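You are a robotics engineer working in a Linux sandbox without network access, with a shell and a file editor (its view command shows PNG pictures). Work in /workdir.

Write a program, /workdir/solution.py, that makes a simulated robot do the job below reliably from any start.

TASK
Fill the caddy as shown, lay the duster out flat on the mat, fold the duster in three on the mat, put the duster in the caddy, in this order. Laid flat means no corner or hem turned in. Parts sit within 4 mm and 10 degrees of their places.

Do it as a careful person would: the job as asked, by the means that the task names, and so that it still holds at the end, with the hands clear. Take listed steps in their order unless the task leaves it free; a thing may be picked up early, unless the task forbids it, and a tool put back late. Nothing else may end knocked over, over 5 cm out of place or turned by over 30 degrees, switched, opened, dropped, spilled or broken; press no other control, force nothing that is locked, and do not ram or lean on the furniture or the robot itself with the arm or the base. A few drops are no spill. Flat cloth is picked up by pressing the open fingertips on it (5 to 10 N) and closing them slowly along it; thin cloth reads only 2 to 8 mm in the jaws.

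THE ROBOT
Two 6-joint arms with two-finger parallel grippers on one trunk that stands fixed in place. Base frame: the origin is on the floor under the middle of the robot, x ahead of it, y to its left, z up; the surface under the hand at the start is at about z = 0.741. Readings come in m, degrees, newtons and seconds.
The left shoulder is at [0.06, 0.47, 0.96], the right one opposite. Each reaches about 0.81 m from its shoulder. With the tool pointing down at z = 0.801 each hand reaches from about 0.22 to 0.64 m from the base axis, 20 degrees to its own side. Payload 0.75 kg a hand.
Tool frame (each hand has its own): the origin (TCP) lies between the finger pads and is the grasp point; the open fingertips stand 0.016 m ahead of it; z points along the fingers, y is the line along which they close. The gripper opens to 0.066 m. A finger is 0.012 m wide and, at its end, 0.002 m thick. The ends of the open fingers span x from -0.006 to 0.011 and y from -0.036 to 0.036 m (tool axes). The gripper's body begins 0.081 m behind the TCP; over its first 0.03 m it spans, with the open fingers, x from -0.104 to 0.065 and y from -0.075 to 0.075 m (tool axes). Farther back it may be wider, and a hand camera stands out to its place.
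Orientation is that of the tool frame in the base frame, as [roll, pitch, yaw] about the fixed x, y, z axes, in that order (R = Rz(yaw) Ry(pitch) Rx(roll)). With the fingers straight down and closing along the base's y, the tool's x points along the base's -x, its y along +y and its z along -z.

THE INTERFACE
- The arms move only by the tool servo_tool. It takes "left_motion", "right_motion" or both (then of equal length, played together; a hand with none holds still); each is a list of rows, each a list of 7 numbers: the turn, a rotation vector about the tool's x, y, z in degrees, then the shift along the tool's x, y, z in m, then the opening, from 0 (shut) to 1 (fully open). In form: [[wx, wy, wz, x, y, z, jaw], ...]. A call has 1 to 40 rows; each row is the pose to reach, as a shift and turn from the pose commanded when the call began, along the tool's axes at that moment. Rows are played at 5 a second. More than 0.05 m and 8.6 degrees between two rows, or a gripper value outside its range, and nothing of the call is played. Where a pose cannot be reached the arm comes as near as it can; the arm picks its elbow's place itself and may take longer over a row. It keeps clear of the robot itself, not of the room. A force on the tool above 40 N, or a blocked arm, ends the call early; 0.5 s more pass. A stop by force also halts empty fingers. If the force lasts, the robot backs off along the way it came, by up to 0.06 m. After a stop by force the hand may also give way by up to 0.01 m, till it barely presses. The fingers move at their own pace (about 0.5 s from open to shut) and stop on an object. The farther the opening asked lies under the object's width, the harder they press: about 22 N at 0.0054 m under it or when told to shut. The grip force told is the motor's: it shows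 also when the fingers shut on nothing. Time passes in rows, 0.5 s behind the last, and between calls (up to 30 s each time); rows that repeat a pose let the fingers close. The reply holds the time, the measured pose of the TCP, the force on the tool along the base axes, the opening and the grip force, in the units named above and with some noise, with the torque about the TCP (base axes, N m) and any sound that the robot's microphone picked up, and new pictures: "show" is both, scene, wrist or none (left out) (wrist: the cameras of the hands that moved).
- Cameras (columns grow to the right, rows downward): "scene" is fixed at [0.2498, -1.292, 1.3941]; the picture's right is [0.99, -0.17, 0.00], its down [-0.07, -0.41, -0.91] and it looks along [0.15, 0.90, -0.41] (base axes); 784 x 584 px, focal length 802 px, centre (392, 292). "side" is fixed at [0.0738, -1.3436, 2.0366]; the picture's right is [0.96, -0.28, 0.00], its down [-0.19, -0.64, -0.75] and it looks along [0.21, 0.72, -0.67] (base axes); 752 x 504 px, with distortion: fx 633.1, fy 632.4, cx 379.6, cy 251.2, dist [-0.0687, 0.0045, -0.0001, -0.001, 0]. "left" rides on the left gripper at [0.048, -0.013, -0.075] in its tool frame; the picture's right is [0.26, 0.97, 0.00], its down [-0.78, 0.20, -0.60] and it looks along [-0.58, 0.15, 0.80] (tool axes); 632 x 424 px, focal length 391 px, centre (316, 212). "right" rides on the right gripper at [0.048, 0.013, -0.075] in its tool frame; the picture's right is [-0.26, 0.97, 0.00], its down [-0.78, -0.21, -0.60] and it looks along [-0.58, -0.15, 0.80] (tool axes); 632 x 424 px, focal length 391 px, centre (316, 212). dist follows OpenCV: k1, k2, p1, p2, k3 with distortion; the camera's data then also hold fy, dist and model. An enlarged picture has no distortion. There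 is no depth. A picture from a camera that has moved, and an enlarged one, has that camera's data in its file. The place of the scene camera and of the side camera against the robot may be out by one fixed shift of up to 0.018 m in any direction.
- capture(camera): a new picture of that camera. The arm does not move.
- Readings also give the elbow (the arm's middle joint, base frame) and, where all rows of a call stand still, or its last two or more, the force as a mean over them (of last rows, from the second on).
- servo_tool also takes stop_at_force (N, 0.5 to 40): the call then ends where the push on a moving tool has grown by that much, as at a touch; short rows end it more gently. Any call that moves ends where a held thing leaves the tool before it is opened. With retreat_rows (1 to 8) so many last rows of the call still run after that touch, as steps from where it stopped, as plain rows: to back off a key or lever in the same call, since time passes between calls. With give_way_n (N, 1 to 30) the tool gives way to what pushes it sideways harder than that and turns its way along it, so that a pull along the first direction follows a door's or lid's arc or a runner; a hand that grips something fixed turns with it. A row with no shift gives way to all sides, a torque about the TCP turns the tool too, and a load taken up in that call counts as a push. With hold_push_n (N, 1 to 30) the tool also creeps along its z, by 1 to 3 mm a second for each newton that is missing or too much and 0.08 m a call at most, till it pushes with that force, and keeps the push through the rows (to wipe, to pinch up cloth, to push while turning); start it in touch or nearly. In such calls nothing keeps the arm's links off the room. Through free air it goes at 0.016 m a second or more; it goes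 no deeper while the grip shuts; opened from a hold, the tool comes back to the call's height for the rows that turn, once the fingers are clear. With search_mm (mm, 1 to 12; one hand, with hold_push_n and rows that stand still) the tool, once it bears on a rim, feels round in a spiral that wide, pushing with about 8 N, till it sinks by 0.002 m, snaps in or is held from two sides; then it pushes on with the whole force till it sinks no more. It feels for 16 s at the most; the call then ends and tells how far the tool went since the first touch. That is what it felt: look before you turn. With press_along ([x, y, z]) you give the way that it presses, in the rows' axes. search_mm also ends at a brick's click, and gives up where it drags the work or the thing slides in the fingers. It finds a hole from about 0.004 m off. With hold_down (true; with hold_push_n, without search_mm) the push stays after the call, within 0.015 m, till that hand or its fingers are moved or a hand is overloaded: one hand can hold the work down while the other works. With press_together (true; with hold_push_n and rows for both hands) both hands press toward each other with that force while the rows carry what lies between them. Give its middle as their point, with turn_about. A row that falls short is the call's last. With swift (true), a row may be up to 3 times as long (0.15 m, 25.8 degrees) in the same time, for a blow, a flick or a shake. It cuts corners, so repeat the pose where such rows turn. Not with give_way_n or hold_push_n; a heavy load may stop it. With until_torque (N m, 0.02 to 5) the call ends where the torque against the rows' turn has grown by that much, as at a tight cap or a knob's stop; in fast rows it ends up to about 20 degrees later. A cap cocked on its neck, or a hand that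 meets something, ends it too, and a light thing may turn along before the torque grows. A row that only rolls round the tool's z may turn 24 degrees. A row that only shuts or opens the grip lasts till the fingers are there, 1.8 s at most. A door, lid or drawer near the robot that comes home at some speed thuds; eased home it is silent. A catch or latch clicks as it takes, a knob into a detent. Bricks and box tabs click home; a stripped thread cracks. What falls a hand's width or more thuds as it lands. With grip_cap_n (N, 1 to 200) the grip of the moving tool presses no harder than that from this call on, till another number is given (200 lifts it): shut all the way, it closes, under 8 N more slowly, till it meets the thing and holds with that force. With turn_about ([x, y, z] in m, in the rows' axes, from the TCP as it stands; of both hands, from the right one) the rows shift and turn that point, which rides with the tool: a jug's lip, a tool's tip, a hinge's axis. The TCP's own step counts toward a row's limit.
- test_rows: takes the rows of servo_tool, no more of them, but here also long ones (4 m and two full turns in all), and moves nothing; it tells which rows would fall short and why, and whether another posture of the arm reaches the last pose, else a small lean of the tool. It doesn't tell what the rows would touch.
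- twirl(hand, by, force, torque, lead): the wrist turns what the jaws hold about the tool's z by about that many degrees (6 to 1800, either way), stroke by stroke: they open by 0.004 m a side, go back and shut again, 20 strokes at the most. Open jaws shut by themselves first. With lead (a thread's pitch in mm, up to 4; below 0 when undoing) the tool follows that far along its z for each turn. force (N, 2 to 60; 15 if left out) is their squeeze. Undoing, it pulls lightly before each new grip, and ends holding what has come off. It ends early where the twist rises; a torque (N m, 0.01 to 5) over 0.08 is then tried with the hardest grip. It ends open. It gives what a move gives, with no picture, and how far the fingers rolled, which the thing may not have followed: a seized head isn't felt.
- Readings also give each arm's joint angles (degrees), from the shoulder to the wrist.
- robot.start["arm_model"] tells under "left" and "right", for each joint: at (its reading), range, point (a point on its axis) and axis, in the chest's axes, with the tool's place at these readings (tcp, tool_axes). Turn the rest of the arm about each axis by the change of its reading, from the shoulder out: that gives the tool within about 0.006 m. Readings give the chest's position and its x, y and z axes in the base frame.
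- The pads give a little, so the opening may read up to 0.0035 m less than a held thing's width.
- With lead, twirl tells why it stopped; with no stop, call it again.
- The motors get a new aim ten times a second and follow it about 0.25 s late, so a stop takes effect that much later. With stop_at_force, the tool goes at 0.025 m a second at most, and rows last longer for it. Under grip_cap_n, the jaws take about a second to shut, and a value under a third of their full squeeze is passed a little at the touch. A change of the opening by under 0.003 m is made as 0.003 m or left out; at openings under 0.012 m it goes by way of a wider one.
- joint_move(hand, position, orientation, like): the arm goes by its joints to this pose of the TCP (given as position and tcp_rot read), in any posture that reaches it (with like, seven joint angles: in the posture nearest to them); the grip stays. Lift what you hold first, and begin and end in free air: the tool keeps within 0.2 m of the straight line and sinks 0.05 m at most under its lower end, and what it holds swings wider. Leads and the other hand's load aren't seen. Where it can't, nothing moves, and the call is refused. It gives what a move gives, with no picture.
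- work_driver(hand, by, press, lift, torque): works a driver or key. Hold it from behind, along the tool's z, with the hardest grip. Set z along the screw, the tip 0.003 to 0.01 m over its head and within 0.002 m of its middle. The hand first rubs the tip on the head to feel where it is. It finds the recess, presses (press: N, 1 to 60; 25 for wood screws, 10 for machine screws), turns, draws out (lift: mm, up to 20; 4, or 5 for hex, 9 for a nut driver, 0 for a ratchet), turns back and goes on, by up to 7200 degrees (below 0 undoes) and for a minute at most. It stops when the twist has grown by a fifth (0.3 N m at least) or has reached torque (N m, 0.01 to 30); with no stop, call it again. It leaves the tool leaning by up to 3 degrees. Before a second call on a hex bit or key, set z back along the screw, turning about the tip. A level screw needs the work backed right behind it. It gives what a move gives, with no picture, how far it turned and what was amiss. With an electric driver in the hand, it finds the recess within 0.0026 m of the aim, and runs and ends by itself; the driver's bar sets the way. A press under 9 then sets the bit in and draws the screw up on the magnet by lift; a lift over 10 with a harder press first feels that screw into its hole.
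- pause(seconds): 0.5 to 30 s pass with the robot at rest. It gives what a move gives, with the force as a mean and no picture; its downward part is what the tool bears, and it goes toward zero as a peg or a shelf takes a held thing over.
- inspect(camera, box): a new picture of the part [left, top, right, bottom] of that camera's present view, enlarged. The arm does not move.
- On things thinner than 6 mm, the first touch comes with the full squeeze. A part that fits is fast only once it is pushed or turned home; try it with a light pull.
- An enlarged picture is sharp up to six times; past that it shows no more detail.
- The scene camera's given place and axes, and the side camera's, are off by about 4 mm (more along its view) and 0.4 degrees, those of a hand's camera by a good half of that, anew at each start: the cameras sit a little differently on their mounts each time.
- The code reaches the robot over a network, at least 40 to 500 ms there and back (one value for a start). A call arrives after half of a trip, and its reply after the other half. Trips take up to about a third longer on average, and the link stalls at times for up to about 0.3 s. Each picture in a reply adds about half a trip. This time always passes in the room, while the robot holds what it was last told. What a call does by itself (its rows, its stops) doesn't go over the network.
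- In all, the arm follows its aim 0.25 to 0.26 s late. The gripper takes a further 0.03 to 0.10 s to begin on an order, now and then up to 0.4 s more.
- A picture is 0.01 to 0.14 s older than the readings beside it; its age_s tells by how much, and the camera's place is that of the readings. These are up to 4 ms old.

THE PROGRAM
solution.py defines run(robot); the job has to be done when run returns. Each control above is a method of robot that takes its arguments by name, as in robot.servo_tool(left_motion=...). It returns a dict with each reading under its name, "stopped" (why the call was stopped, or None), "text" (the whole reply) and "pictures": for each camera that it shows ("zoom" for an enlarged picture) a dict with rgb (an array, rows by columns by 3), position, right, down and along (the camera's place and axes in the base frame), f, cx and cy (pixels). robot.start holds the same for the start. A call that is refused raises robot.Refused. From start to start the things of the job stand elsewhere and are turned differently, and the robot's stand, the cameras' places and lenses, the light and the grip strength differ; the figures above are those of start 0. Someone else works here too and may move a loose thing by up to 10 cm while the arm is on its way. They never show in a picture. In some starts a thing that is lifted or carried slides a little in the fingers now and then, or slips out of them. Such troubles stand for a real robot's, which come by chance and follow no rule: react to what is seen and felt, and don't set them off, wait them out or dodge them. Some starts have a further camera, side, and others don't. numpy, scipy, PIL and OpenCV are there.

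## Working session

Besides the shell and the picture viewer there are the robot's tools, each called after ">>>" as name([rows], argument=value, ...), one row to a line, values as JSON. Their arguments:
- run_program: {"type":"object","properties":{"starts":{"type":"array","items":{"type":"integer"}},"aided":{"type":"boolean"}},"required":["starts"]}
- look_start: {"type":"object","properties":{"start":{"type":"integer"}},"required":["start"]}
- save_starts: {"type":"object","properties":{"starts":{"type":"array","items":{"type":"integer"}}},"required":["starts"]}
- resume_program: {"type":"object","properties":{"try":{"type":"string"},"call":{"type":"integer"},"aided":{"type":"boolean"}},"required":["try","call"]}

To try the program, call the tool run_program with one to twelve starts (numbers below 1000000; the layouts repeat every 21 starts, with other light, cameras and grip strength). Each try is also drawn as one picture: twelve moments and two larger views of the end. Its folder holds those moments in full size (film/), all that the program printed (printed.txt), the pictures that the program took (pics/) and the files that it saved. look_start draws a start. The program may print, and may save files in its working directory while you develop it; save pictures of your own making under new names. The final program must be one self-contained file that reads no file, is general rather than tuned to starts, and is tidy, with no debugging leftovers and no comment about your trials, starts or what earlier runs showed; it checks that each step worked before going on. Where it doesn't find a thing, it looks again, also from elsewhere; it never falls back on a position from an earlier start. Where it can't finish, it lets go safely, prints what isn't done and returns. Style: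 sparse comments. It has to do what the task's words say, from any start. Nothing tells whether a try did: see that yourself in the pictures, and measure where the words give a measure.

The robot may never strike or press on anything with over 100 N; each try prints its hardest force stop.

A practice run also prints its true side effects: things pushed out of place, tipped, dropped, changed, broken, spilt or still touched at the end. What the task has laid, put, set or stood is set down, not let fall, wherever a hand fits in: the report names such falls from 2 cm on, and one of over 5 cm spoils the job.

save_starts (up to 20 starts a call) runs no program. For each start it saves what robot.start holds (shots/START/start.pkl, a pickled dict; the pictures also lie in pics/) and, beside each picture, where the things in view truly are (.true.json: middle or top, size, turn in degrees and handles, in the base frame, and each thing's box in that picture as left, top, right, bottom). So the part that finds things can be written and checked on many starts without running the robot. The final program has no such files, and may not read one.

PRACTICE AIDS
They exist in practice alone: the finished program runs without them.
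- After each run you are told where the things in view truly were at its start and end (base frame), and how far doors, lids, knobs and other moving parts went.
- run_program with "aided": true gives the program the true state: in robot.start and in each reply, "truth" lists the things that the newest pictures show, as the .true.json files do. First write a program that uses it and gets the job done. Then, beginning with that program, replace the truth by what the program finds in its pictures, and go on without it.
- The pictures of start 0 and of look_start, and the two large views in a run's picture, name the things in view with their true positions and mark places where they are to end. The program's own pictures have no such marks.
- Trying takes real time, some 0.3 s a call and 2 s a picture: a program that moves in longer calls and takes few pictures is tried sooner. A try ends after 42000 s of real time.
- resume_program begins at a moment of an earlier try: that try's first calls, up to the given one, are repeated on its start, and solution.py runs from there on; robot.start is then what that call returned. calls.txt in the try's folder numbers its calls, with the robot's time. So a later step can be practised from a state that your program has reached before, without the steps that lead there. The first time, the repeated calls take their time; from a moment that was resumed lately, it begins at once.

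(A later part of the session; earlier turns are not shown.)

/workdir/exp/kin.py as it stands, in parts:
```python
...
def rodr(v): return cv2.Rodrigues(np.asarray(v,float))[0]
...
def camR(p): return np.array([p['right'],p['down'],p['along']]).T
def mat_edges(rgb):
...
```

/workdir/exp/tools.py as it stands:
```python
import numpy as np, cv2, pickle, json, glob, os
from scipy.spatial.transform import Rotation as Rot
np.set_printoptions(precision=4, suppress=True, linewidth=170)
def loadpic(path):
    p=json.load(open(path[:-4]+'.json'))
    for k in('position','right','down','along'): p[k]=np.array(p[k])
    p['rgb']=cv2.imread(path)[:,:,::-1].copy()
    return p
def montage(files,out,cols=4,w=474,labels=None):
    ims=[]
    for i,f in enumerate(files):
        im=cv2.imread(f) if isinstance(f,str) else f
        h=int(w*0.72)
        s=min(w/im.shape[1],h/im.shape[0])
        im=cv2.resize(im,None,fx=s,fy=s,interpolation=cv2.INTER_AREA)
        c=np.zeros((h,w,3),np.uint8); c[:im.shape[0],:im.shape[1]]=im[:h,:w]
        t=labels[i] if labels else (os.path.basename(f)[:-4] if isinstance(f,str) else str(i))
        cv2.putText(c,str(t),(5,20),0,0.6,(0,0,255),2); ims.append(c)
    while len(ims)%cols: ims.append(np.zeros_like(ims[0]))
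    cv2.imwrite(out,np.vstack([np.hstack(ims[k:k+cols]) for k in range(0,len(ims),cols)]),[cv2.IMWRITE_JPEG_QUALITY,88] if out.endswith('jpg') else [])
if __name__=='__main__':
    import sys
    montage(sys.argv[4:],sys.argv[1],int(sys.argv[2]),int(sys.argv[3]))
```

```bash
cd /workdir; cat > exp/fit2.py <<'EOF'
import sys; sys.path.insert(0,'exp')
from tools import *; from kin import *
from scipy.optimize import least_squares
run=sys.argv[1]; st=int(run.split('start')[1])
S=pickle.load(open(f'shots/{st}/start.pkl','rb')); log=pickle.load(open(run+'/log.pkl','rb'))
m=[t for e in log for t in e.get('truth',[]) if t['name']=='mat'][0]['top']
x0,x1,y0,y1=m[0]-.18,m[0]+.18,m[1]-.245,m[1]+.245
ims=[]
for h in('left','right'):
    K=Kin(S['arm_model'][h]); files=[f for f in sorted(glob.glob(run+f'/pics/*_{h}.png')) if '000_' not in f]
    es=[(i,e) for i,e in enumerate(log) if h in e['pictures']]; D=[]
    for (i,e),f in zip(es,files):
        p=loadpic(f); q=np.radians(np.array(e[h+'_joint angles'])[J])
        qp=np.radians(np.array(log[i-1][h+'_joint angles'])[J])
        tp=np.array(e[h+'_position']); tR=Rot.from_euler('xyz',e[h+'_tcp_rot'],degrees=True).as_matrix()
        p1,R1,A,P=K.fk(q)
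        ms=[(0.8,(P[1]+P[2])/2,1),(0.65,P[2]*0.6+P[4]*0.4,2),(0.4,P[3]*0.5+P[4]*0.5,3),(0.9,P[4]*0.55+p1*0.45,5)]
        tau=np.array([sum(np.cross(c-P[j],[0,0,-9.81*w])@A[j] for w,c,k in ms if k>=j) for j in range(6)])
        uv=mat_edges(p['rgb']); rays=np.c_[(uv+0.5-[p['cx'],p['cy']])/p['f'],np.ones(len(uv))]
        D.append(dict(q=q,tp=tp,tR=tR,c=p['position'],C=camR(p),rays=rays,f=f,uv=uv,tau=tau,sg=np.tanh((q-qp)/0.01),p1=p1,R1=R1))
    def pose(d,x):
        dq=x[:6]+x[12:18]*d['tau']+x[18:24]*d['sg']+x[24:30]*np.tanh(d['tau']/0.05)
        p2,R2,_,_=K.fk(d['q']+dq); Rw=R2@d['R1'].T; tp=d['tp']+p2-d['p1']
        C=Rw@d['C']@rodr(x[6:9]); c=tp+Rw@(d['c']-d['tp']+d['C']@x[9:12])
        return c,C,tp
    def res1(c,C,rays):
        w=rays@C.T; s=(m[2]-c[2])/w[:,2]; P=c+w*s[:,None]
        E=np.c_[P[:,0]-x0,P[:,0]-x1,P[:,1]-y0,P[:,1]-y1]
        return E[np.arange(len(E)),np.abs(E).argmin(1)]*391/np.abs(s)
    x=np.zeros(30)
    for name,fl,bl,gb in(('none',1e-7,1e-7,1e-7),('flex',0.02,1e-7,1e-7),('back',1e-7,0.01,1e-7),('gb',1e-7,1e-7,0.01),('flex+gb',0.02,1e-7,0.01),('all',0.02,0.01,0.01)):
        x[12:]=0
        def res(x):
            return np.concatenate([res1(*pose(d,x)[:2],d['rays']) for d in D])
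        def full(x,sc):
            r=res(x); r=np.sign(r)*sc*np.sqrt(np.log1p((r/sc)**2))
            return np.r_[r,x[6:9]/0.003*3,x[9:12]/0.0015*3,x[12:18]/fl*3,x[18:24]/bl*3,x[24:30]/gb*3]
        for sc in((20,5,1) if name=='none' else (3,1)): o=least_squares(full,x,args=(sc,),x_scale='jac',max_nfev=30); x=o.x
        print(h,name,'cost',round(o.cost),np.degrees(x[:6]).round(2),'mount',np.degrees(x[6:9]).round(2),(x[9:12]*1e3).round(1))
        print('   flex',np.degrees(x[12:18]).round(2),'back',np.degrees(x[18:24]).round(2),'gb',np.degrees(x[24:]).round(2))
        print('   med px',np.array([np.median(np.abs(res1(*pose(d,x)[:2],d['rays']))) for d in D]).round(2))
    print('   tcp err',np.array([(pose(d,x)[2]-d['tp'])*1e3 for d in D]).round(1).tolist())
    for d in D:
        im=cv2.imread(d['f']); r=res1(*pose(d,x)[:2],d['rays'])
        for u,e in zip(d['uv'],r): cv2.circle(im,tuple(u.round().astype(int)),2,(0,0,255) if abs(e)>2 else (255,255,0),-1)
        ims.append(im)
montage(ims,'v/m.jpg',5,380)
EOF
python3 exp/fit2.py runs/004_start10; python3 exp/fit2.py runs/004_start1
```

```text
left none cost 2045 [-1.05  1.49 -1.51  3.74 -0.49 -3.  ] mount [-0.29 -0.3  -0.21] [-0.7  2.3  1.8]
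   flex [ 0.  0.  0. -0. -0. -0.] back [-0. -0. -0.  0. -0.  0.] gb [-0. -0.  0. -0.  0. -0.]
   med px [0.39 0.16 0.33 2.5  0.24 0.78 0.6  0.83 3.63 0.43 0.49 0.74 0.59]
left flex cost 2001 [-1.16  1.07 -1.68  3.83 -0.93 -3.19] mount [-0.29 -0.18 -0.11] [-1.4  3.4 -0.9]
   flex [-0.    0.07  0.12 -0.88 -0.6  -0.  ] back [-0. -0. -0.  0. -0.  0.] gb [-0. -0.  0.  0.  0. -0.]
   med px [0.38 0.43 0.29 0.93 0.25 0.53 0.74 0.89 2.36 0.38 0.61 0.8  1.11]
left back cost 1863 [-1.62  1.05 -1.05  4.01 -1.12 -3.92] mount [-0.08 -0.3  -0.23] [-0.1 -0.6  1.7]
   flex [-0.  0. -0. -0. -0.  0.] back [-0.13 -0.16 -0.12  0.08 -0.07  0.06] gb [ 0. -0.  0.  0. -0.  0.]
   med px [0.46 0.38 0.27 0.27 0.63 0.57 2.3  0.5  0.57 0.3  1.21 0.48 1.3 ]
left gb cost 2037 [-1.08  1.63 -1.56  3.76 -0.51 -3.05] mount [-0.33 -0.29 -0.21] [-0.6  2.4  0.8]
   flex [-0.  0. -0. -0. -0. -0.] back [-0. -0. -0. -0. -0.  0.] gb [-0.   -0.    0.   -0.04 -0.01 -0.  ]
   med px [0.38 0.18 0.33 2.17 0.23 0.77 0.72 0.71 3.56 0.39 0.54 0.58 0.67]
left flex+gb cost 1954 [-1.2   0.27 -1.84  3.8  -1.13 -3.22] mount [-0.18 -0.18 -0.1 ] [-2.1  3.2 -0.4]
   flex [ 0.    0.12  0.25 -0.53 -1.77 -0.  ] back [-0. -0. -0.  0. -0.  0.] gb [-0.   -0.    0.   -0.03  0.21 -0.01]
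   med px [0.82 0.25 0.27 0.74 0.35 0.58 0.62 0.6  0.93 0.39 1.44 0.9  1.68]
left all cost 1760 [-1.56  2.11 -0.99  4.04 -1.   -3.73] mount [-0.13 -0.32 -0.23] [-0.5  1.7 -0.5]
   flex [ 0.   -0.09 -0.08 -1.38 -1.33 -0.  ] back [-0.12 -0.16 -0.15  0.04 -0.1   0.02] gb [-0.   -0.    0.    0.09  0.03 -0.  ]
   med px [0.13 0.27 0.26 0.2  1.33 0.26 1.52 0.42 0.21 0.2  1.15 0.78 0.42]
   tcp err [[5.8, -8.9, -5.2], [5.7, -11.1, -2.3], [5.9, -10.0, -2.8], [5.5, -8.0, -2.2], [5.9, -11.7, -2.3], [5.0, -7.5, -3.0], [5.2, -9.6, -3.4], [3.0, -8.9, -4.4], [4.3, -8.3, -3.7], [6.7, -8.6, -3.9], [5.1, -7.8, -4.2], [4.3, -10.7, -4.9], [4.7, -6.5, -3.7]]
right none cost 581 [ 0.74  1.72 -0.99 -2.56 -0.13 -2.11] mount [0.15 0.17 0.1 ] [1.8 4.6 6.3]
   flex [ 0. -0.  0. -0. -0. -0.] back [-0. -0. -0.  0.  0.  0.] gb [-0. -0.  0. -0. -0. -0.]
   med px [1.73 0.48 1.06 0.81 0.32 0.21 0.45 0.65 0.34 0.97 0.37 0.71 1.5  0.5  0.74]
right flex cost 434 [ 0.71  3.47 -3.12 -2.53 -0.45 -2.13] mount [-0.04  0.14  0.08] [1.5 6.3 2.2]
   flex [ 0.   -0.14  0.46 -1.45 -1.81 -0.  ] back [-0. -0. -0.  0.  0.  0.] gb [-0. -0.  0. -0. -0. -0.]
   med px [2.23 0.23 0.4  0.79 0.24 0.32 0.54 0.18 0.88 0.57 0.6  0.64 0.16 0.43 0.46]
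right back cost 457 [ 0.79  2.03 -0.77 -2.58 -0.61 -2.16] mount [-0.02  0.07  0.02] [1.8 4.4 3.1]
   flex [ 0. -0.  0. -0. -0. -0.] back [-0.08 -0.08 -0.11  0.07 -0.04 -0.11] gb [ 0. -0.  0. -0. -0. -0.]
   med px [0.35 0.35 0.37 0.88 0.67 0.17 0.46 0.2  0.71 0.57 0.79 0.39 1.91 0.88 0.18]
right gb cost 520 [ 0.7   1.99 -1.1  -2.55 -0.23 -2.19] mount [0.16 0.2  0.13] [1.4 5.7 4.3]
   flex [-0. -0.  0. -0. -0.  0.] back [-0. -0. -0.  0.  0.  0.] gb [-0.   -0.    0.   -0.1  -0.08  0.01]
   med px [1.28 0.31 0.73 0.67 0.36 0.27 0.93 1.11 0.31 0.84 0.25 1.09 0.31 0.67 0.18]
right flex+gb cost 413 [ 0.72  3.55 -3.09 -2.53 -0.35 -2.13] mount [0.01 0.15 0.09] [1.4 6.7 1.9]
   flex [-0.   -0.14  0.42 -1.31 -1.01  0.  ] back [-0. -0. -0.  0.  0.  0.] gb [ 0.   -0.    0.   -0.03 -0.12  0.01]
   med px [1.98 0.28 0.5  0.95 0.22 0.33 0.53 0.31 0.5  0.51 0.36 0.71 0.1  0.44 0.2 ]
right all cost 352 [ 0.74  3.   -2.83 -2.55 -0.54 -2.17] mount [-0.05  0.1   0.05] [1.5 5.  1.9]
   flex [-0.   -0.09  0.4   0.01 -0.86  0.  ] back [-0.07 -0.04 -0.13  0.03 -0.11 -0.1 ] gb [ 0.   -0.    0.   -0.13 -0.1   0.01]
   med px [0.35 0.2  0.44 1.07 0.31 0.2  0.48 0.23 0.53 0.81 0.17 0.54 0.41 0.39 0.15]
   tcp err [[5.7, 1.4, -12.5], [9.6, 2.0, -12.0], [7.9, 5.8, -14.0], [8.8, 4.8, -11.0], [8.3, 1.6, -11.9], [5.9, 1.9, -12.3], [11.1, 3.5, -10.3], [6.6, 3.8, -16.3], [6.0, 3.1, -13.8], [6.7, 2.7, -11.8], [7.4, 2.8, -12.3], [6.9, 1.0, -11.5], [6.6, 4.9, -12.5], [5.0, 4.7, -15.3], [12.5, 3.7, -7.7]]
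left none cost 2756 [ 0.97  1.04 -0.87 -1.09 -1.45  0.63] mount [0.07 0.08 0.08] [-1.4  1.6  1. ]
   flex [-0. -0.  0.  0. -0.  0.] back [-0.  0. -0. -0.  0.  0.] gb [ 0. -0.  0.  0.  0.  0.]
   med px [0.36 0.96 2.37 1.   0.29 3.07 0.52 1.4  2.24 1.16 4.24 1.06 0.67 0.7  0.78]
left flex cost 2687 [ 1.13  1.28 -1.7  -1.11 -1.47  0.81] mount [-0.07  0.09  0.08] [-1.   0.9  1.5]
   flex [ 0.   -0.03  0.19  0.77 -0.82 -0.  ] back [-0.  0. -0. -0. -0.  0.] gb [-0. -0.  0.  0.  0. -0.]
   med px [0.3  0.79 1.12 1.01 0.4  3.6  0.61 1.6  1.22 0.67 3.45 1.1  0.88 0.28 1.04]
left back cost 2691 [ 1.01  1.12 -1.14 -1.11 -1.24  0.67] mount [0.13 0.05 0.05] [-0.8  1.4  1.5]
   flex [-0. -0.  0.  0. -0.  0.] back [ 0.01  0.01 -0.01 -0.08 -0.01 -0.02] gb [-0. -0.  0.  0.  0.  0.]
   med px [0.38 1.25 1.46 0.54 0.38 3.88 0.32 1.71 1.46 0.53 5.21 0.63 0.52 0.78 0.45]
left gb cost 2683 [ 1.05  0.91 -1.03 -1.08 -1.24  0.7 ] mount [0.03 0.07 0.07] [-1.   0.2  2.4]
   flex [-0. -0.  0. -0. -0. -0.] back [-0.  0. -0. -0.  0.  0.] gb [-0.   -0.    0.    0.14 -0.02 -0.  ]
   med px [0.34 0.83 1.25 1.59 0.46 3.1  1.04 1.13 1.46 0.43 3.12 0.56 0.37 0.31 0.97]
left flex+gb cost 2629 [ 1.12  1.09 -2.32 -1.14 -1.76  0.79] mount [0.02 0.12 0.11] [-1.7  1.5  1.1]
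   flex [-0.   -0.04  0.42 -0.4  -2.22 -0.  ] back [-0.  0. -0. -0.  0.  0.] gb [ 0.   -0.    0.    0.11  0.19 -0.01]
   med px [0.31 0.76 0.97 0.84 0.36 1.23 0.71 0.97 1.16 0.61 1.8  0.86 0.22 0.3  1.3 ]
left all cost 2540 [ 1.15  1.05 -1.82 -1.22 -1.76  0.73] mount [-0.07  0.01  0.02] [-1.1  0.1  1. ]
   flex [-0.   -0.03  0.29 -2.03 -1.8  -0.  ] back [-0.06 -0.04 -0.05 -0.02  0.05 -0.02] gb [ 0.   -0.    0.    0.29  0.21 -0.  ]
   med px [0.43 0.59 1.88 0.23 0.4  0.87 0.46 0.59 0.83 0.38 0.44 0.61 0.22 0.58 0.85]
   tcp err [[0.9, -9.2, -4.0], [4.2, -9.1, -2.8], [0.2, -8.9, -5.5], [5.4, -7.7, -3.7], [4.5, -7.4, -3.5], [3.4, -8.9, -3.5], [6.0, -7.5, -3.2], [3.2, -8.0, -4.4], [5.4, -8.7, -0.7], [2.9, -9.5, -1.4], [4.1, -7.8, -3.9], [4.8, -8.4, -4.3], [4.3, -10.1, -2.0], [5.3, -8.8, -2.5], [2.1, -8.4, -4.3]]
right none cost 709 [ 1.56  1.65 -1.72 -3.88  0.89 -0.47] mount [0.19 0.25 0.22] [-2.   4.4  3.8]
   flex [-0. -0.  0.  0. -0. -0.] back [-0. -0. -0. -0.  0.  0.] gb [-0. -0.  0.  0. -0. -0.]
   med px [0.71 0.77 0.45 0.67 0.26 0.76 0.57 0.89 0.83 0.27 0.37 1.18 1.39]
right flex cost 488 [ 1.49  2.2  -6.88 -3.77  0.37 -0.49] mount [-0.01  0.11  0.1 ] [-1.4  3.7  3.3]
   flex [ 0.   -0.08  1.33 -0.03 -1.28 -0.  ] back [-0. -0.  0.  0. -0.  0.] gb [ 0. -0.  0. -0. -0. -0.]
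   med px [0.41 0.82 0.83 0.5  0.4  0.43 0.24 0.8  0.46 0.19 0.41 0.45 0.75]
right back cost 406 [ 1.42  1.5  -1.26 -3.7   0.38 -0.55] mount [ 0.04 -0.02  0.  ] [-1.5  2.4  3.3]
   flex [ 0. -0. -0.  0. -0. -0.] back [-0.18 -0.08 -0.06  0.01  0.04 -0.12] gb [-0. -0.  0.  0. -0. -0.]
   med px [0.26 0.7  0.49 0.54 0.31 0.35 0.25 0.45 0.36 0.37 0.22 0.45 1.07]
right gb cost 680 [ 1.53  1.42 -1.63 -3.82  0.92 -0.53] mount [0.2  0.2  0.17] [-1.8  3.4  5.2]
   flex [-0. -0.  0.  0. -0. -0.] back [-0. -0. -0. -0.  0.  0.] gb [-0.   -0.    0.    0.09  0.02 -0.03]
   med px [0.59 1.25 0.78 0.48 0.22 0.4  0.5  1.19 0.8  0.42 0.47 0.63 1.93]
right flex+gb cost 449 [ 1.45  2.45 -8.15 -3.71  0.43 -0.51] mount [-0.03  0.07  0.08] [-1.3  3.8  3.1]
   flex [-0.   -0.1   1.6   0.47 -0.3  -0.  ] back [-0. -0.  0. -0. -0.  0.] gb [-0.   -0.    0.   -0.09 -0.17 -0.01]
   med px [0.47 0.53 1.05 0.63 0.4  0.52 0.22 0.29 0.53 0.24 0.38 0.36 0.71]
right all cost 348 [ 1.36  2.5  -4.74 -3.61  0.4  -0.59] mount [-0.06 -0.06 -0.03] [-1.3  2.5  2.2]
   flex [ 0.   -0.09  0.77  0.35 -0.79 -0.  ] back [-0.17 -0.06 -0.05 -0.01 -0.02 -0.13] gb [ 0.   -0.    0.   -0.09 -0.02 -0.01]
   med px [0.29 0.43 0.81 0.38 0.33 0.5  0.25 0.44 0.35 0.38 0.3  0.34 0.85]
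   tcp err [[4.6, 1.8, -6.5], [5.7, 2.4, -6.7], [6.2, 3.0, -6.2], [4.7, 2.6, -5.3], [4.3, 1.2, -7.6], [6.4, 3.9, -4.6], [3.3, 2.3, -10.9], [1.5, 3.5, -8.5], [3.7, 1.6, -5.9], [3.0, 3.9, -5.2], [4.7, 2.7, -6.1], [3.0, 3.0, -5.2], [8.4, 3.3, -4.3]]
```

View /workdir/v/m.jpg

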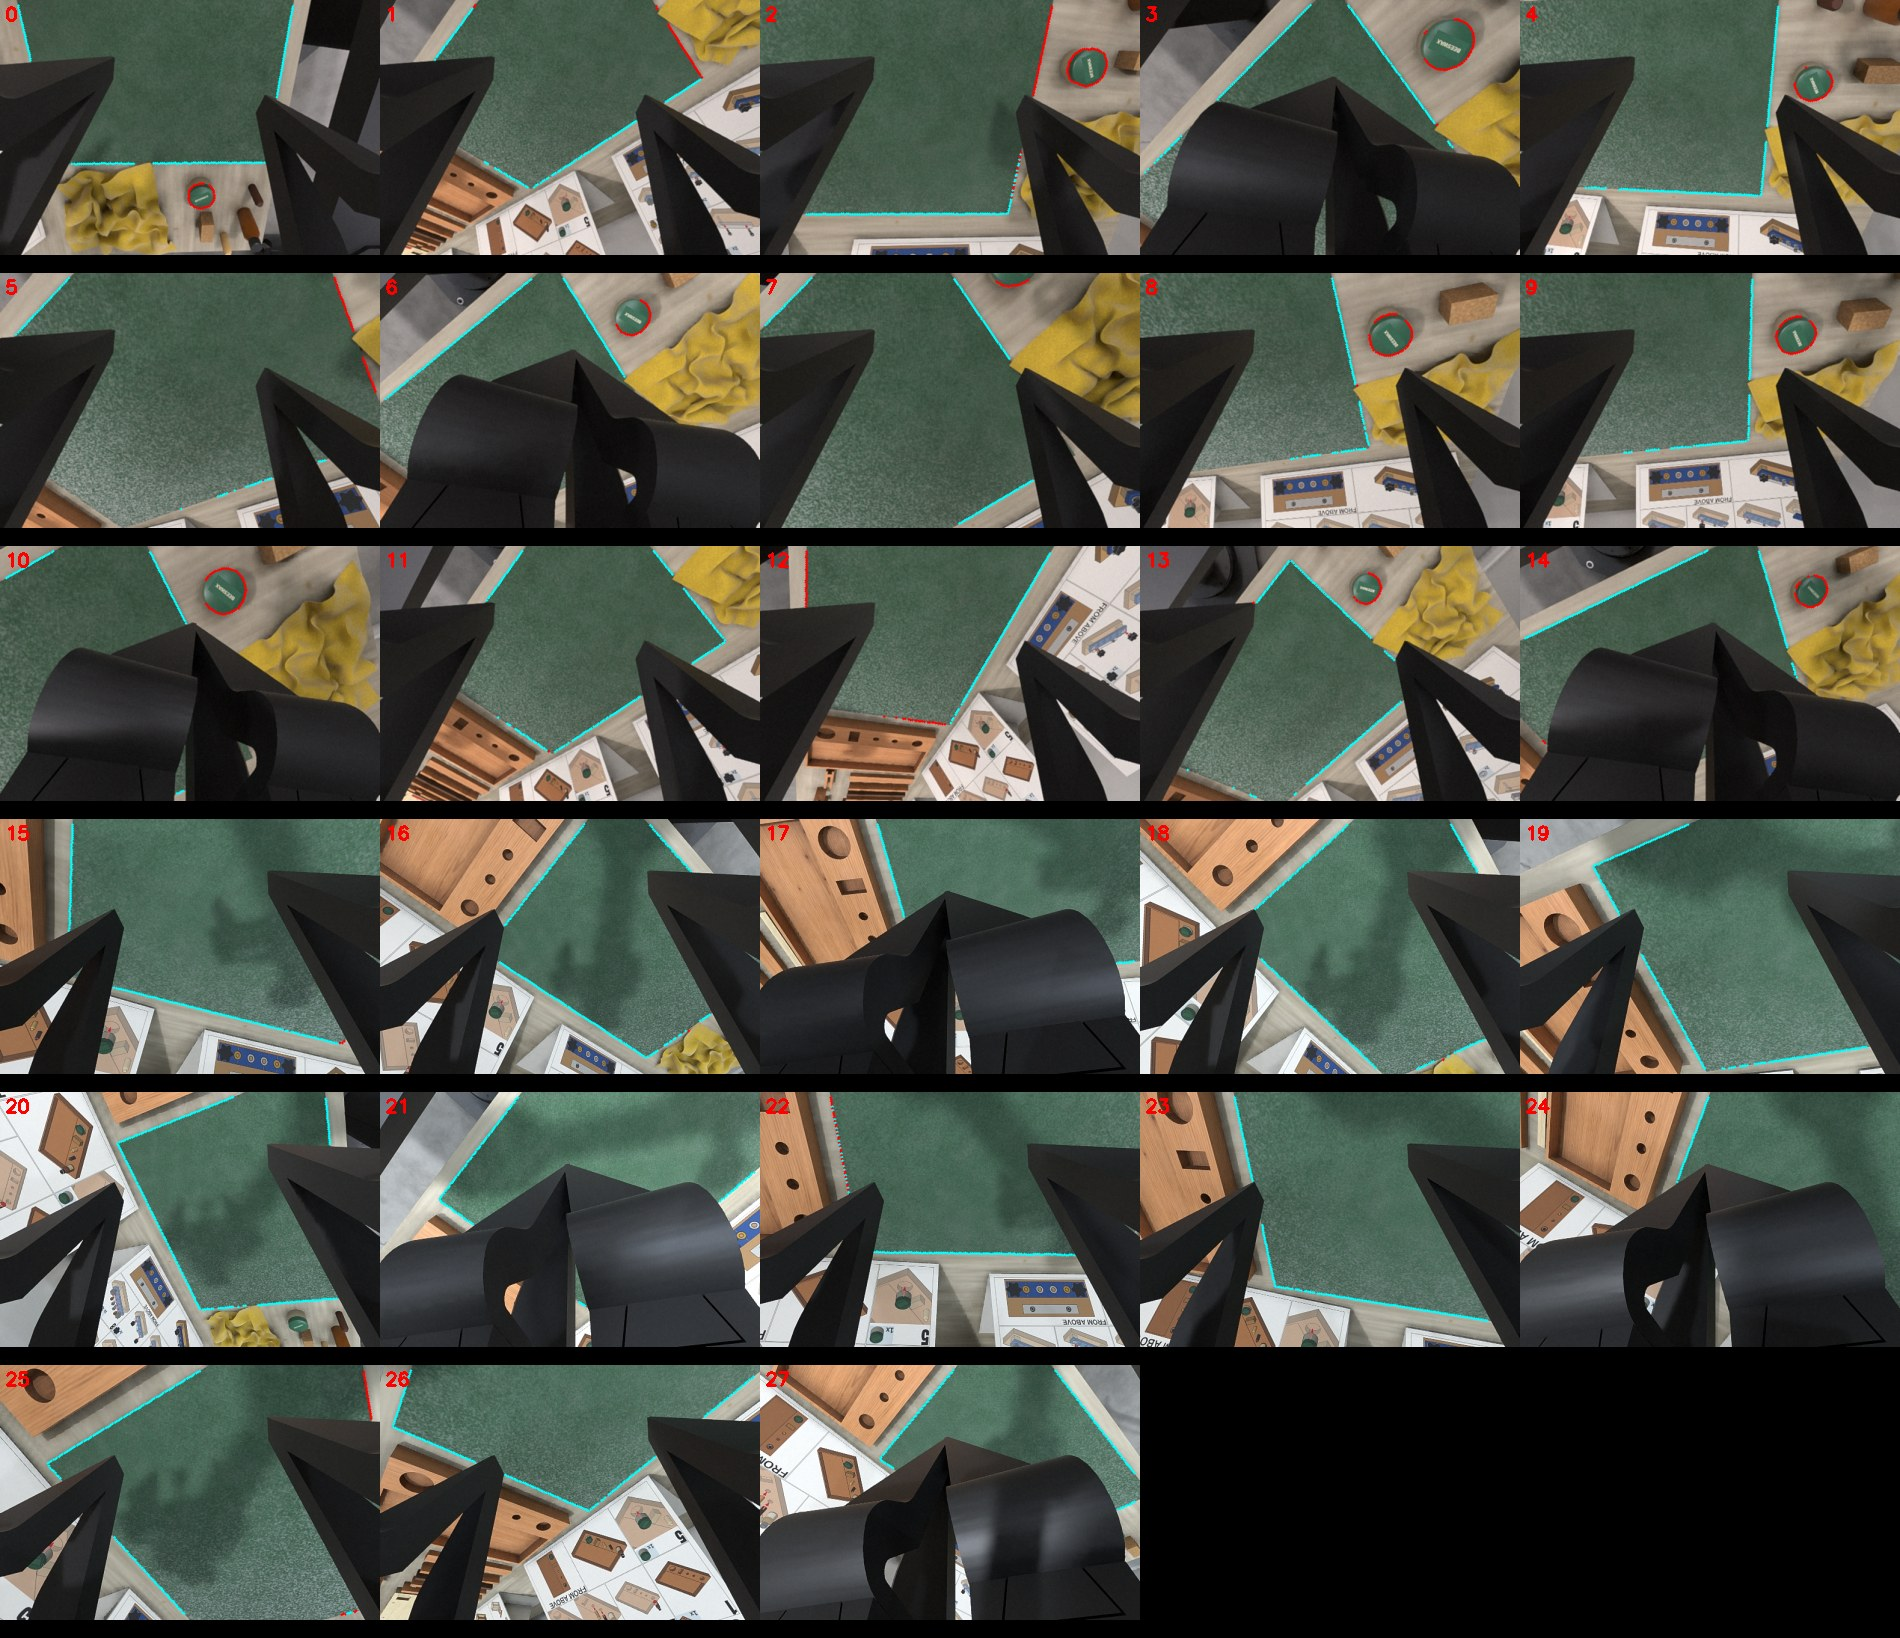

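```bash
cd /workdir; cat > exp/stiff.py <<'EOF'
import sys; sys.path.insert(0,'exp')
from tools import *; from kin import *
for run in sys.argv[1:]:
  st=int(run.split('start')[1])
  S=pickle.load(open(f'shots/{st}/start.pkl','rb')); log=pickle.load(open(run+'/log.pkl','rb'))
  for h in('left','right'):
    K=Kin(S['arm_model'][h]); X=[];Y=[];SG=[]
    for i,e in enumerate(log):
        if h not in e['pictures']: continue
        q=np.radians(np.array(e[h+'_joint angles'])[J]); qc=K.ik(*e['cmd'][h],q)
        F=np.r_[e.get(h+'_mean force',e[h+'_wrist_force']),e[h+'_moment']]
        X.append(np.degrees(q-qc)); Y.append(K.jac(q).T@F)
    X=np.array(X);Y=np.array(Y)
    for j in range(6):
        a=np.polyfit(X[:,j],Y[:,j],1); print(run,h,j,'Nm/deg',a.round(3),'res',np.std(Y[:,j]-np.polyval(a,X[:,j])).round(3),'tau range',Y[:,j].min().round(2),Y[:,j].max().round(2))
EOF
python3 exp/stiff.py runs/004_start10 runs/004_start1
cat > exp/ortho.py <<'EOF'
import sys; sys.path.insert(0,'exp')
from tools import *
p=loadpic('runs/003_start1/pics/006_zoom.png')
c=np.array([0.428,-0.366]); a=np.radians(-91+90)
u,v=np.meshgrid(np.arange(-190,190,0.25)/1e3,np.arange(130,-130,-0.25)/1e3)
P=np.stack([c[0]+u*np.cos(a)-v*np.sin(a),c[1]+u*np.sin(a)+v*np.cos(a),0.77+0*u],-1)-p['position']
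z=P@p['along']; im=cv2.remap(p['rgb'],(P@p['right']/z*p['f']+p['cx']-.5).astype('f4'),(P@p['down']/z*p['f']+p['cy']-.5).astype('f4'),cv2.INTER_CUBIC)
cv2.imwrite('v/o.png',im[:,:,::-1])
EOF
python3 exp/ortho.py
```

```text
runs/004_start10 left 0 Nm/deg [ 0.58 -0.01] res 0.283 tau range -0.36 0.67
runs/004_start10 left 1 Nm/deg [0.219 1.01 ] res 1.035 tau range -0.87 2.56
runs/004_start10 left 2 Nm/deg [2.379 0.757] res 3.149 tau range -4.06 4.57
runs/004_start10 left 3 Nm/deg [ 0.334 -0.019] res 0.151 tau range -0.33 0.23
runs/004_start10 left 4 Nm/deg [2.056 0.86 ] res 1.998 tau range -2.97 2.95
runs/004_start10 left 5 Nm/deg [0.048 0.008] res 0.027 tau range -0.03 0.07
runs/004_start10 right 0 Nm/deg [0.548 0.205] res 0.479 tau range -0.66 1.52
runs/004_start10 right 1 Nm/deg [0.125 0.583] res 1.586 tau range -2.03 2.72
runs/004_start10 right 2 Nm/deg [ 5.541 -1.491] res 1.798 tau range -4.45 5.31
runs/004_start10 right 3 Nm/deg [ 0.59  -0.042] res 0.159 tau range -0.37 0.43
runs/004_start10 right 4 Nm/deg [-4.727 -0.355] res 1.837 tau range -2.7 3.57
runs/004_start10 right 5 Nm/deg [0.001 0.006] res 0.042 tau range -0.06 0.09
runs/004_start1 left 0 Nm/deg [ 0.838 -0.102] res 0.294 tau range -0.41 0.77
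runs/004_start1 left 1 Nm/deg [-0.359  0.818] res 0.954 tau range -1.35 2.11
runs/004_start1 left 2 Nm/deg [ 5.861 -0.501] res 2.229 tau range -4.1 4.83
runs/004_start1 left 3 Nm/deg [0.71  0.247] res 0.207 tau range -0.43 0.35
runs/004_start1 left 4 Nm/deg [0.068 0.266] res 2.172 tau range -2.72 3.84
runs/004_start1 left 5 Nm/deg [0.048 0.007] res 0.033 tau range -0.07 0.07
runs/004_start1 right 0 Nm/deg [ 0.351 -0.015] res 0.26 tau range -0.69 0.31
runs/004_start1 right 1 Nm/deg [0.447 0.313] res 1.484 tau range -2.04 2.32
runs/004_start1 right 2 Nm/deg [3.45  0.393] res 1.903 tau range -3.78 4.79
runs/004_start1 right 3 Nm/deg [0.226 0.018] res 0.117 tau range -0.1 0.3
runs/004_start1 right 4 Nm/deg [-1.137  0.065] res 1.823 tau range -2.6 3.58
runs/004_start1 right 5 Nm/deg [ 0.104 -0.008] res 0.033 tau range -0.07 0.06
```

View /workdir/v/o.png

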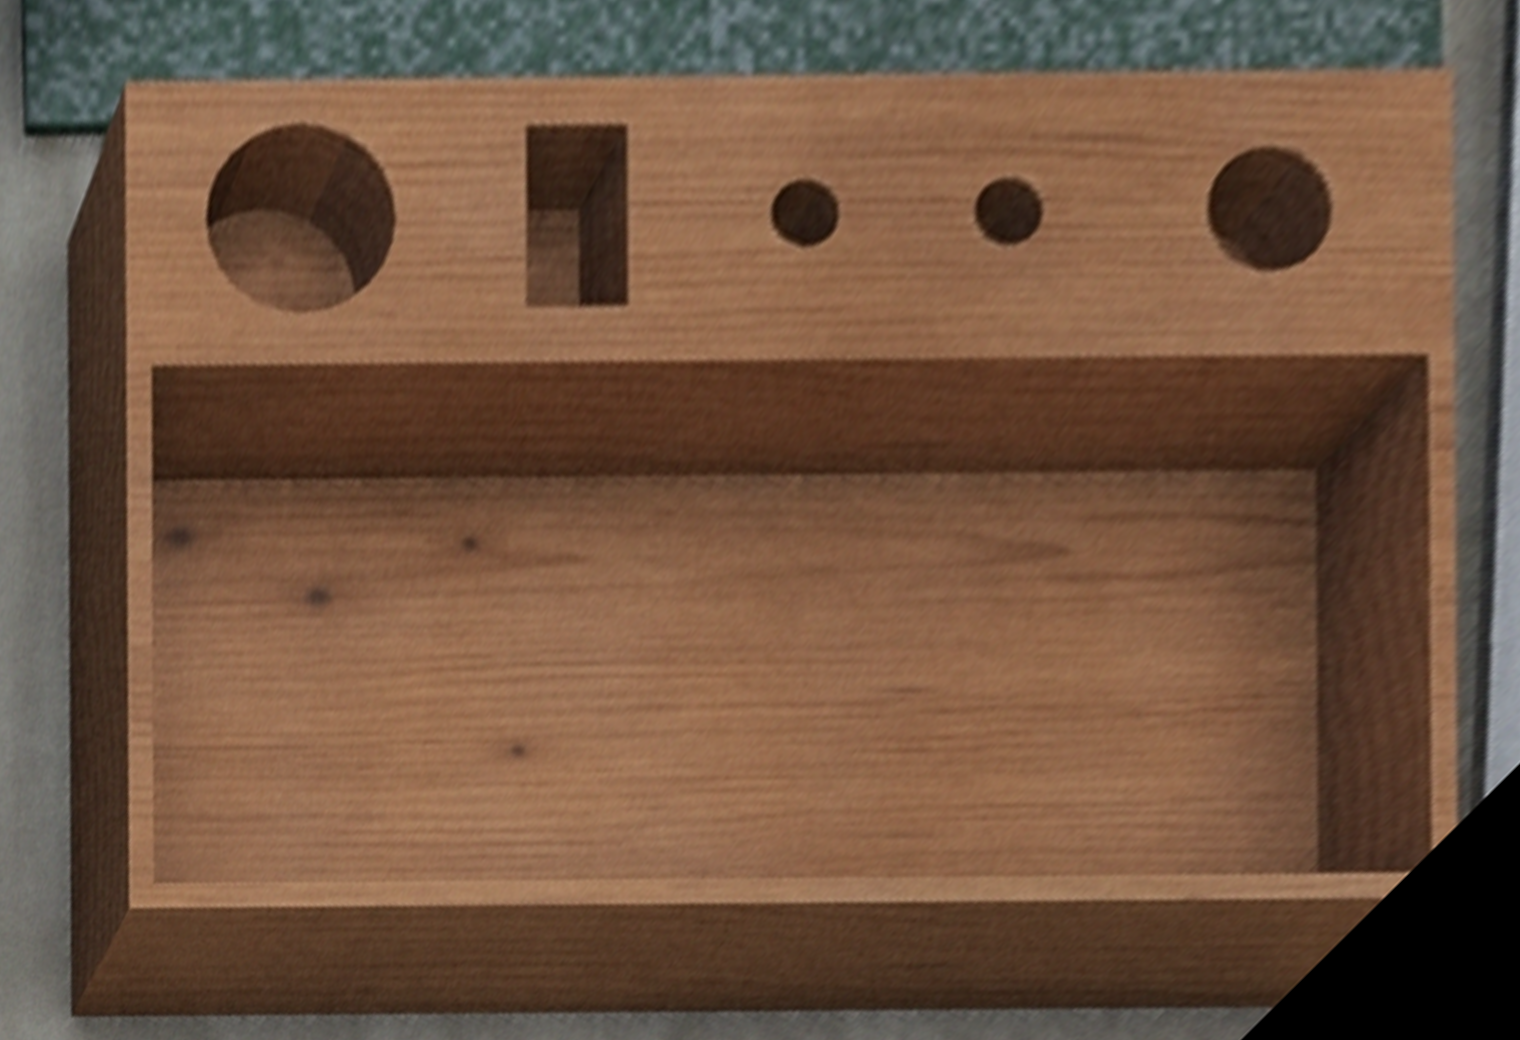

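```bash
cd /workdir; cat > exp/stiff.py <<'EOF'
import sys; sys.path.insert(0,'exp')
from tools import *; from kin import *
for run in sys.argv[1:]:
  st=int(run.split('start')[1])
  S=pickle.load(open(f'shots/{st}/start.pkl','rb')); log=pickle.load(open(run+'/log.pkl','rb'))
  for h in('left','right'):
    K=Kin(S['arm_model'][h]); X=[];Y=[];SG=[]
    for i,e in enumerate(log):
        if h not in e['pictures']: continue
        q=np.radians(np.array(e[h+'_joint angles'])[J]); qc=K.ik(*e['cmd'][h],q)
        qp=np.radians(np.array(log[i-1][h+'_joint angles'])[J])
        p,R,A,P=K.fk(q)
        F=np.array(e.get(h+'_mean force',e[h+'_wrist_force']))
        X.append(np.degrees(q-qc)); Y.append(np.cross(A,P[4]-P)@F)
        if run==sys.argv[1]: print(np.degrees(q-qp).round(0),X[-1].round(2),Y[-1][:3].round(2),e[h+'_moment'])
    X=np.array(X);Y=np.array(Y)
    for j in range(3):
        a=np.polyfit(X[:,j],Y[:,j],1); print(run,h,j,'Nm/deg',a.round(3),'res',np.std(Y[:,j]-np.polyval(a,X[:,j])).round(3),'tau range',Y[:,j].min().round(2),Y[:,j].max().round(2))
EOF
python3 exp/stiff.py runs/004_start10 runs/004_start1
```

```text
[  8.  -1. -15.   0.  15. -40.] [-0.12  0.79  0.8  -0.33 -0.35  0.43] [-0.17  2.23  1.98] [-0.23, -0.26, 0.04]
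[ -7.  -3.  29.   8. -17.  -8.] [ 0.27  0.   -0.69 -0.34  0.46  0.17] [ 0.1  -0.01 -1.6 ] [0.33, 0.24, 0.0]
[ 6. -6. -3. -0. -0. 42.] [-0.14  1.29  0.23 -0.13 -0.1  -0.06] [-0.07  2.8   2.1 ] [-0.3, -0.18, 0.02]
[ -1.  19. -10.  -1.  -7. -32.] [ 0.14 -0.73  0.65 -0.07 -0.21  0.3 ] [ 0.25 -1.72  1.41] [0.24, 0.29, -0.04]
[ -6. -20.   7.  -2.  19.  -3.] [ 0.21  0.7   0.45  0.09 -0.74  0.04] [ 0.22  2.72 -1.1 ] [-0.26, -0.22, 0.03]
[ -4.  27. -22.   2.   5.   2.] [ 0.11 -0.76  0.57 -0.12 -0.5  -0.11] [ 0.28 -1.06  1.92] [-0.07, -0.25, -0.02]
[ 11. -34.  48. -11. -35.  28.] [-0.17  0.81  0.05  0.1  -0.35 -0.3 ] [-0.22  1.97 -1.58] [0.29, 0.27, 0.05]
[  9.   7. -14.  -3.  10.  15.] [ 0.09 -0.38  0.26 -0.23 -0.3   0.29] [-0.15 -0.96  1.67] [-0.13, 0.0, -0.01]
[-20.  19. -23.  10.  23. -35.] [ 0.04 -0.36  0.1   0.06 -0.38  0.09] [ 0.   -0.95  2.04] [-0.17, -0.32, 0.06]
[  7.  -8. -16.   4.   9. -16.] [-0.12  1.29  0.46 -0.2  -0.26  0.17] [-0.12  3.07  2.05] [-0.22, -0.32, 0.07]
[ -2.   1.  -2. -13.  -7. -16.] [ 0.   -0.42 -0.23  0.33  0.66  0.03] [ 0.04 -1.8   0.71] [0.18, 0.37, 0.01]
[  8. -13.  20.   0.   9.  18.] [-0.06  0.75  0.03 -0.38 -0.51 -0.29] [-0.17  2.83 -0.9 ] [-0.26, -0.27, -0.04]
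[  4.  25. -32.   9.  10.  25.] [ 0.21 -0.33 -0.1  -0.64 -0.04 -0.11] [-0.31 -1.16  1.54] [-0.26, -0.29, -0.01]
runs/004_start10 left 0 Nm/deg [ 0.606 -0.046] res 0.161 tau range -0.31 0.28
runs/004_start10 left 1 Nm/deg [2.536 0.098] res 0.511 tau range -1.8 3.07
runs/004_start10 left 2 Nm/deg [1.935 0.403] res 1.229 tau range -1.6 2.1
[ 40.  41. -24.   2. -16.  17.] [-0.18 -1.07  1.26  0.23 -0.12  0.08] [-0.06 -1.48  1.82] [-0.11, 0.06, 0.04]
[-15. -13. -11.   3.  31. -32.] [-0.09  0.77  1.22  0.14 -0.53 -0.15] [0.22 2.52 2.21] [0.07, -0.33, -0.08]
[ 19.  16. -30.  10.  14.  88.] [-0.11 -0.98  1.2  -0.28 -0.58 -0.5 ] [-0.01 -1.14  1.79] [0.19, -0.27, -0.09]
[  4. -15.  34. -13. -27. -27.] [-0.2   1.23 -0.45  0.09  0.24  0.07] [-0.21  2.25 -1.7 ] [-0.23, 0.27, -0.02]
[-20.   7.  -6.  -1.   7. -63.] [ 0.08 -0.89  0.47  0.67  0.01  0.33] [ 0.12 -1.28  2.13] [0.23, -0.23, -0.03]
[ 17.   6.  11.  10. -19.  68.] [-0.01 -0.55 -0.09 -0.06 -0.17 -0.15] [-0.11 -1.72 -1.89] [-0.25, 0.14, 0.13]
[-13. -14. -14. -20.  21. -88.] [ 0.07  1.22  0.49  0.42 -0.17 -0.  ] [0.26 2.72 2.18] [0.09, 0.0, 0.02]
[ 11.  19. -17.  28.  -4. 105.] [-0.29 -0.77  0.2  -0.2   0.08 -0.33] [-0.39 -1.94  0.01] [-0.27, 0.14, 0.14]
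[ -5.   0.   8.  -9.  -3. -45.] [ 0.04  0.78 -0.24  0.35  0.1   0.13] [ 0.28  1.15 -1.58] [-0.02, 0.19, -0.04]
[11.  4.  6. -9.  1. 12.] [-0.23 -0.73  0.17  0.09 -0.43 -0.11] [ 0.04 -1.33 -1.14] [0.3, -0.13, 0.0]
[-10.  -6.  -4.  -4.  12. -18.] [ 0.22  1.49  0.37  0.49 -0.2   0.47] [0.33 3.02 2.27] [0.3, -0.17, -0.01]
[-14.  -6.  24.   5. -29. -47.] [-0.08  1.02 -0.35  0.34  0.26 -0.18] [ 0.28  2.16 -1.79] [-0.26, 0.27, 0.0]
[ 30.   9. -22. -10.   4. 113.] [-0.02 -0.66  0.72  0.08 -0.28 -0.07] [-0.21 -1.25  2.08] [0.33, -0.07, 0.08]
[-14.   8. -27.  28.  40. -46.] [ 0.04 -0.95  1.16 -0.28 -0.61 -0.13] [ 0.42 -1.77  1.24] [0.17, -0.3, -0.17]
[ -8. -44.  48. -20. -24. -51.] [ 0.07  0.59 -0.09  0.55  0.06  0.05] [ 0.27  1.74 -1.71] [-0.05, 0.22, 0.02]
runs/004_start10 right 0 Nm/deg [1.204 0.135] res 0.165 tau range -0.39 0.42
runs/004_start10 right 1 Nm/deg [1.955 0.182] res 0.446 tau range -1.94 3.02
runs/004_start10 right 2 Nm/deg [ 2.498 -0.61 ] res 0.985 tau range -1.89 2.27
runs/004_start1 left 0 Nm/deg [ 0.757 -0.175] res 0.232 tau range -0.46 0.33
runs/004_start1 left 1 Nm/deg [ 1.966 -0.012] res 0.496 tau range -1.84 2.47
runs/004_start1 left 2 Nm/deg [2.308 0.021] res 1.04 tau range -1.64 1.94
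runs/004_start1 right 0 Nm/deg [0.347 0.043] res 0.192 tau range -0.35 0.28
runs/004_start1 right 1 Nm/deg [1.9  0.02] res 0.73 tau range -1.94 3.08
runs/004_start1 right 2 Nm/deg [1.491 0.312] res 0.95 tau range -1.3 1.8
```

```bash
cd /workdir; cat > exp/stiff.py <<'EOF'
import sys; sys.path.insert(0,'exp')
from tools import *; from kin import *
from scipy.optimize import least_squares
for run in sys.argv[1:]:
  st=int(run.split('start')[1])
  S=pickle.load(open(f'shots/{st}/start.pkl','rb')); log=pickle.load(open(run+'/log.pkl','rb'))
  for h in('left','right'):
    K=Kin(S['arm_model'][h]); D=[]
    p0=np.array(S[h+'_position']); R0=Rot.from_euler('xyz',S[h+'_tcp_rot'],degrees=True).as_matrix()
    for i,e in enumerate(log):
        if h not in e['pictures']: continue
        q=np.radians(np.array(e[h+'_joint angles'])[J])
        q=K.ik(np.array(e[h+'_position']),Rot.from_euler('xyz',e[h+'_tcp_rot'],degrees=True).as_matrix(),q)
        qp=np.radians(np.array(log[i-1][h+'_joint angles'])[J])
        p,R,A,P=K.fk(q)
        F=np.array(e.get(h+'_mean force',e[h+'_wrist_force']))
        D.append((q,e['cmd'][h],np.r_[(np.cross(A,P[4]-P)@F)[:3],(A@np.array(e[h+'_moment']))[3:]],np.degrees(q-qp)))
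    def res(x,pr=False):
        E=rodr(x[:3]); o=[]
        for q,(p,R),tau,dq in D:
            qc=K.ik(p0+x[3:6]+E@(p-p0),E@R,q); o.append(np.degrees(q-qc)-tau*x[6:12])
            if pr: print(dq.round(0),np.degrees(q-qc).round(2),tau.round(2))
        return np.ravel(o)
    o=least_squares(res,np.zeros(12)); x=o.x
    print(run,h,'E',np.degrees(x[:3]).round(2),'start rot err',Rot.from_matrix(np.diag([-1,1,-1])@R0.T).as_rotvec(degrees=True).round(2),'dp',(x[3:6]*1e3).round(1),'deg/Nm',x[6:].round(2),'res',o.fun.reshape(-1,6).std(0).round(2))
    if run==sys.argv[1]: res(x,True)
EOF
python3 exp/stiff.py runs/004_start10 runs/004_start1
```

```text
runs/004_start10 left E [-0.06 -0.16 -0.02] start rot err [-0.6 -0.5  0. ] dp [ 0.2 -0.4  0.4] deg/Nm [0.47 0.37 0.17 2.18 0.66 1.75] res [0.12 0.2  0.34 0.16 0.29 0.21]
[  8.  -1. -15.   0.  15. -40.] [-0.16  0.78  0.83 -0.25 -0.28  0.33] [-0.17  2.22  1.98 -0.06 -0.34  0.04]
[ -7.  -3.  29.   9. -17.  -8.] [ 0.18  0.09 -0.67 -0.26  0.58  0.18] [ 0.1  -0.01 -1.6  -0.07  0.39  0.07]
[ 6. -6. -3. -0. -0. 42.] [-0.14  1.33  0.27 -0.09  0.04 -0.08] [-0.07  2.8   2.09  0.06 -0.34 -0.03]
[ -1.  19. -10.  -1.  -7. -32.] [ 0.13 -0.74  0.72  0.01 -0.11  0.28] [ 0.25 -1.72  1.41  0.04  0.38  0.01]
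[ -6. -20.   7.  -2.  19.  -3.] [ 0.24  0.72  0.38  0.13 -0.68  0.13] [ 0.21  2.73 -1.1   0.05 -0.34 -0.01]
[ -4.  27. -22.   2.   5.   2.] [ 0.09 -0.72  0.65 -0.06 -0.45 -0.09] [ 0.29 -1.06  1.92 -0.1  -0.24 -0.02]
[ 11. -34.  48. -11. -35.  28.] [-0.2   0.77  0.02  0.25 -0.18 -0.41] [-0.22  1.97 -1.57  0.04  0.4   0.03]
[  9.   7. -14.  -3.  10.  15.] [ 0.01 -0.41  0.2  -0.04 -0.13  0.27] [-0.16 -0.96  1.67  0.06 -0.11  0.  ]
[-20.  19. -23.  10.  23. -35.] [-0.02 -0.34  0.09  0.15 -0.26 -0.03] [ 0.   -0.96  2.03 -0.05 -0.36  0.05]
[  7.  -8. -16.   4.   9. -16.] [-0.2   1.41  0.38 -0.09 -0.09  0.08] [-0.12  3.07  2.05 -0.08 -0.39  0.02]
[ -2.   1.  -2. -13.  -7. -16.] [-0.08 -0.4  -0.26  0.38  0.72 -0.06] [ 0.04 -1.8   0.7   0.12  0.39 -0.01]
[  8. -13.  20.   0.   9.  18.] [-0.14  0.87 -0.02 -0.22 -0.3  -0.32] [-0.17  2.83 -0.9  -0.05 -0.37 -0.  ]
[  4.  25. -32.   9.  10.  25.] [ 0.12 -0.22 -0.14 -0.46  0.06 -0.11] [-0.31 -1.15  1.54 -0.09 -0.37 -0.01]
runs/004_start10 right E [ 0.09  0.1  -0.09] start rot err [ 0.6 -0.5 -0.2] dp [-0.2 -0.5 -0.4] deg/Nm [ 0.48  0.47  0.26  1.97  0.75 -0.1 ] res [0.1  0.23 0.3  0.2  0.17 0.22]
[ 40.  41. -24.   2. -16.  17.] [-0.15 -0.99  0.95  0.11  0.03  0.08] [-0.06 -1.48  1.81 -0.05  0.12 -0.03]
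[-15. -13. -11.   3.  31. -32.] [-0.04  0.83  0.94  0.06 -0.4  -0.15] [ 0.22  2.52  2.21 -0.1  -0.33  0.07]
[ 19.  16. -30.  10.  14.  88.] [ 0.   -0.77  0.69 -0.39 -0.34 -0.44] [-0.01 -1.15  1.78 -0.1  -0.33  0.02]
[  4. -15.  34. -13. -27. -27.] [-0.09  1.32 -0.71  0.    0.42  0.05] [-0.21  2.26 -1.7   0.07  0.35  0.03]
[-20.   7.  -6.  -1.   7. -63.] [ 0.16 -0.81  0.24  0.48  0.14  0.37] [ 0.11 -1.28  2.14  0.07 -0.32  0.01]
[ 17.   6.  11.  10. -19.  68.] [ 0.03 -0.51 -0.33 -0.25 -0.04 -0.06] [-0.11 -1.72 -1.89 -0.1   0.3  -0.06]
[-13. -14. -14. -20.  21. -88.] [ 0.15  1.32  0.21  0.28 -0.03  0.02] [ 0.26  2.72  2.18  0.08 -0.05 -0.01]
[ 10.  19. -17.  28.  -4. 105.] [-0.21 -0.56 -0.15 -0.33  0.36 -0.25] [-0.39 -1.93  0.01 -0.07  0.32 -0.04]
[ -5.   0.   8.  -9.  -3. -45.] [ 0.18  0.9  -0.58  0.16  0.27  0.13] [ 0.27  1.15 -1.58  0.11  0.15  0.06]
[11.  4.  6. -9.  1. 12.] [-0.15 -0.68  0.   -0.05 -0.39 -0.06] [ 0.03 -1.32 -1.14  0.08 -0.32 -0.02]
[-10.  -7.  -4.  -4.  12. -18.] [0.28 1.57 0.06 0.35 0.   0.46] [ 0.33  3.02  2.27  0.11 -0.33  0.  ]
[-14.  -6.  24.   5. -29. -47.] [ 0.02  1.03 -0.62  0.14  0.4  -0.16] [ 0.27  2.17 -1.79 -0.09  0.36  0.02]
[ 30.   8. -22. -10.   4. 113.] [-0.01 -0.56  0.47 -0.   -0.11 -0.18] [-0.22 -1.26  2.08  0.11 -0.33 -0.02]
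[-13.   8. -27.  28.  40. -46.] [ 0.16 -0.69  0.66 -0.37 -0.36 -0.09] [ 0.42 -1.76  1.25 -0.13 -0.36  0.09]
[ -8. -44.  48. -20. -24. -51.] [ 0.25  0.65 -0.34  0.39  0.18  0.1 ] [ 0.26  1.74 -1.7   0.09  0.21 -0.02]
runs/004_start1 left E [ 0.36 -0.29 -0.11] start rot err [-0.3 -0.6 -0.1] dp [ 0.2 -0.1  0.3] deg/Nm [0.44 0.46 0.19 1.33 0.68 2.4 ] res [0.12 0.24 0.3  0.16 0.25 0.18]
runs/004_start1 right E [ 0.28 -0.01 -0.09] start rot err [ 0.6 -0.4 -0.2] dp [0.6 0.4 0.9] deg/Nm [0.25 0.46 0.31 0.94 0.86 3.97] res [0.15 0.33 0.41 0.19 0.23 0.21]
```

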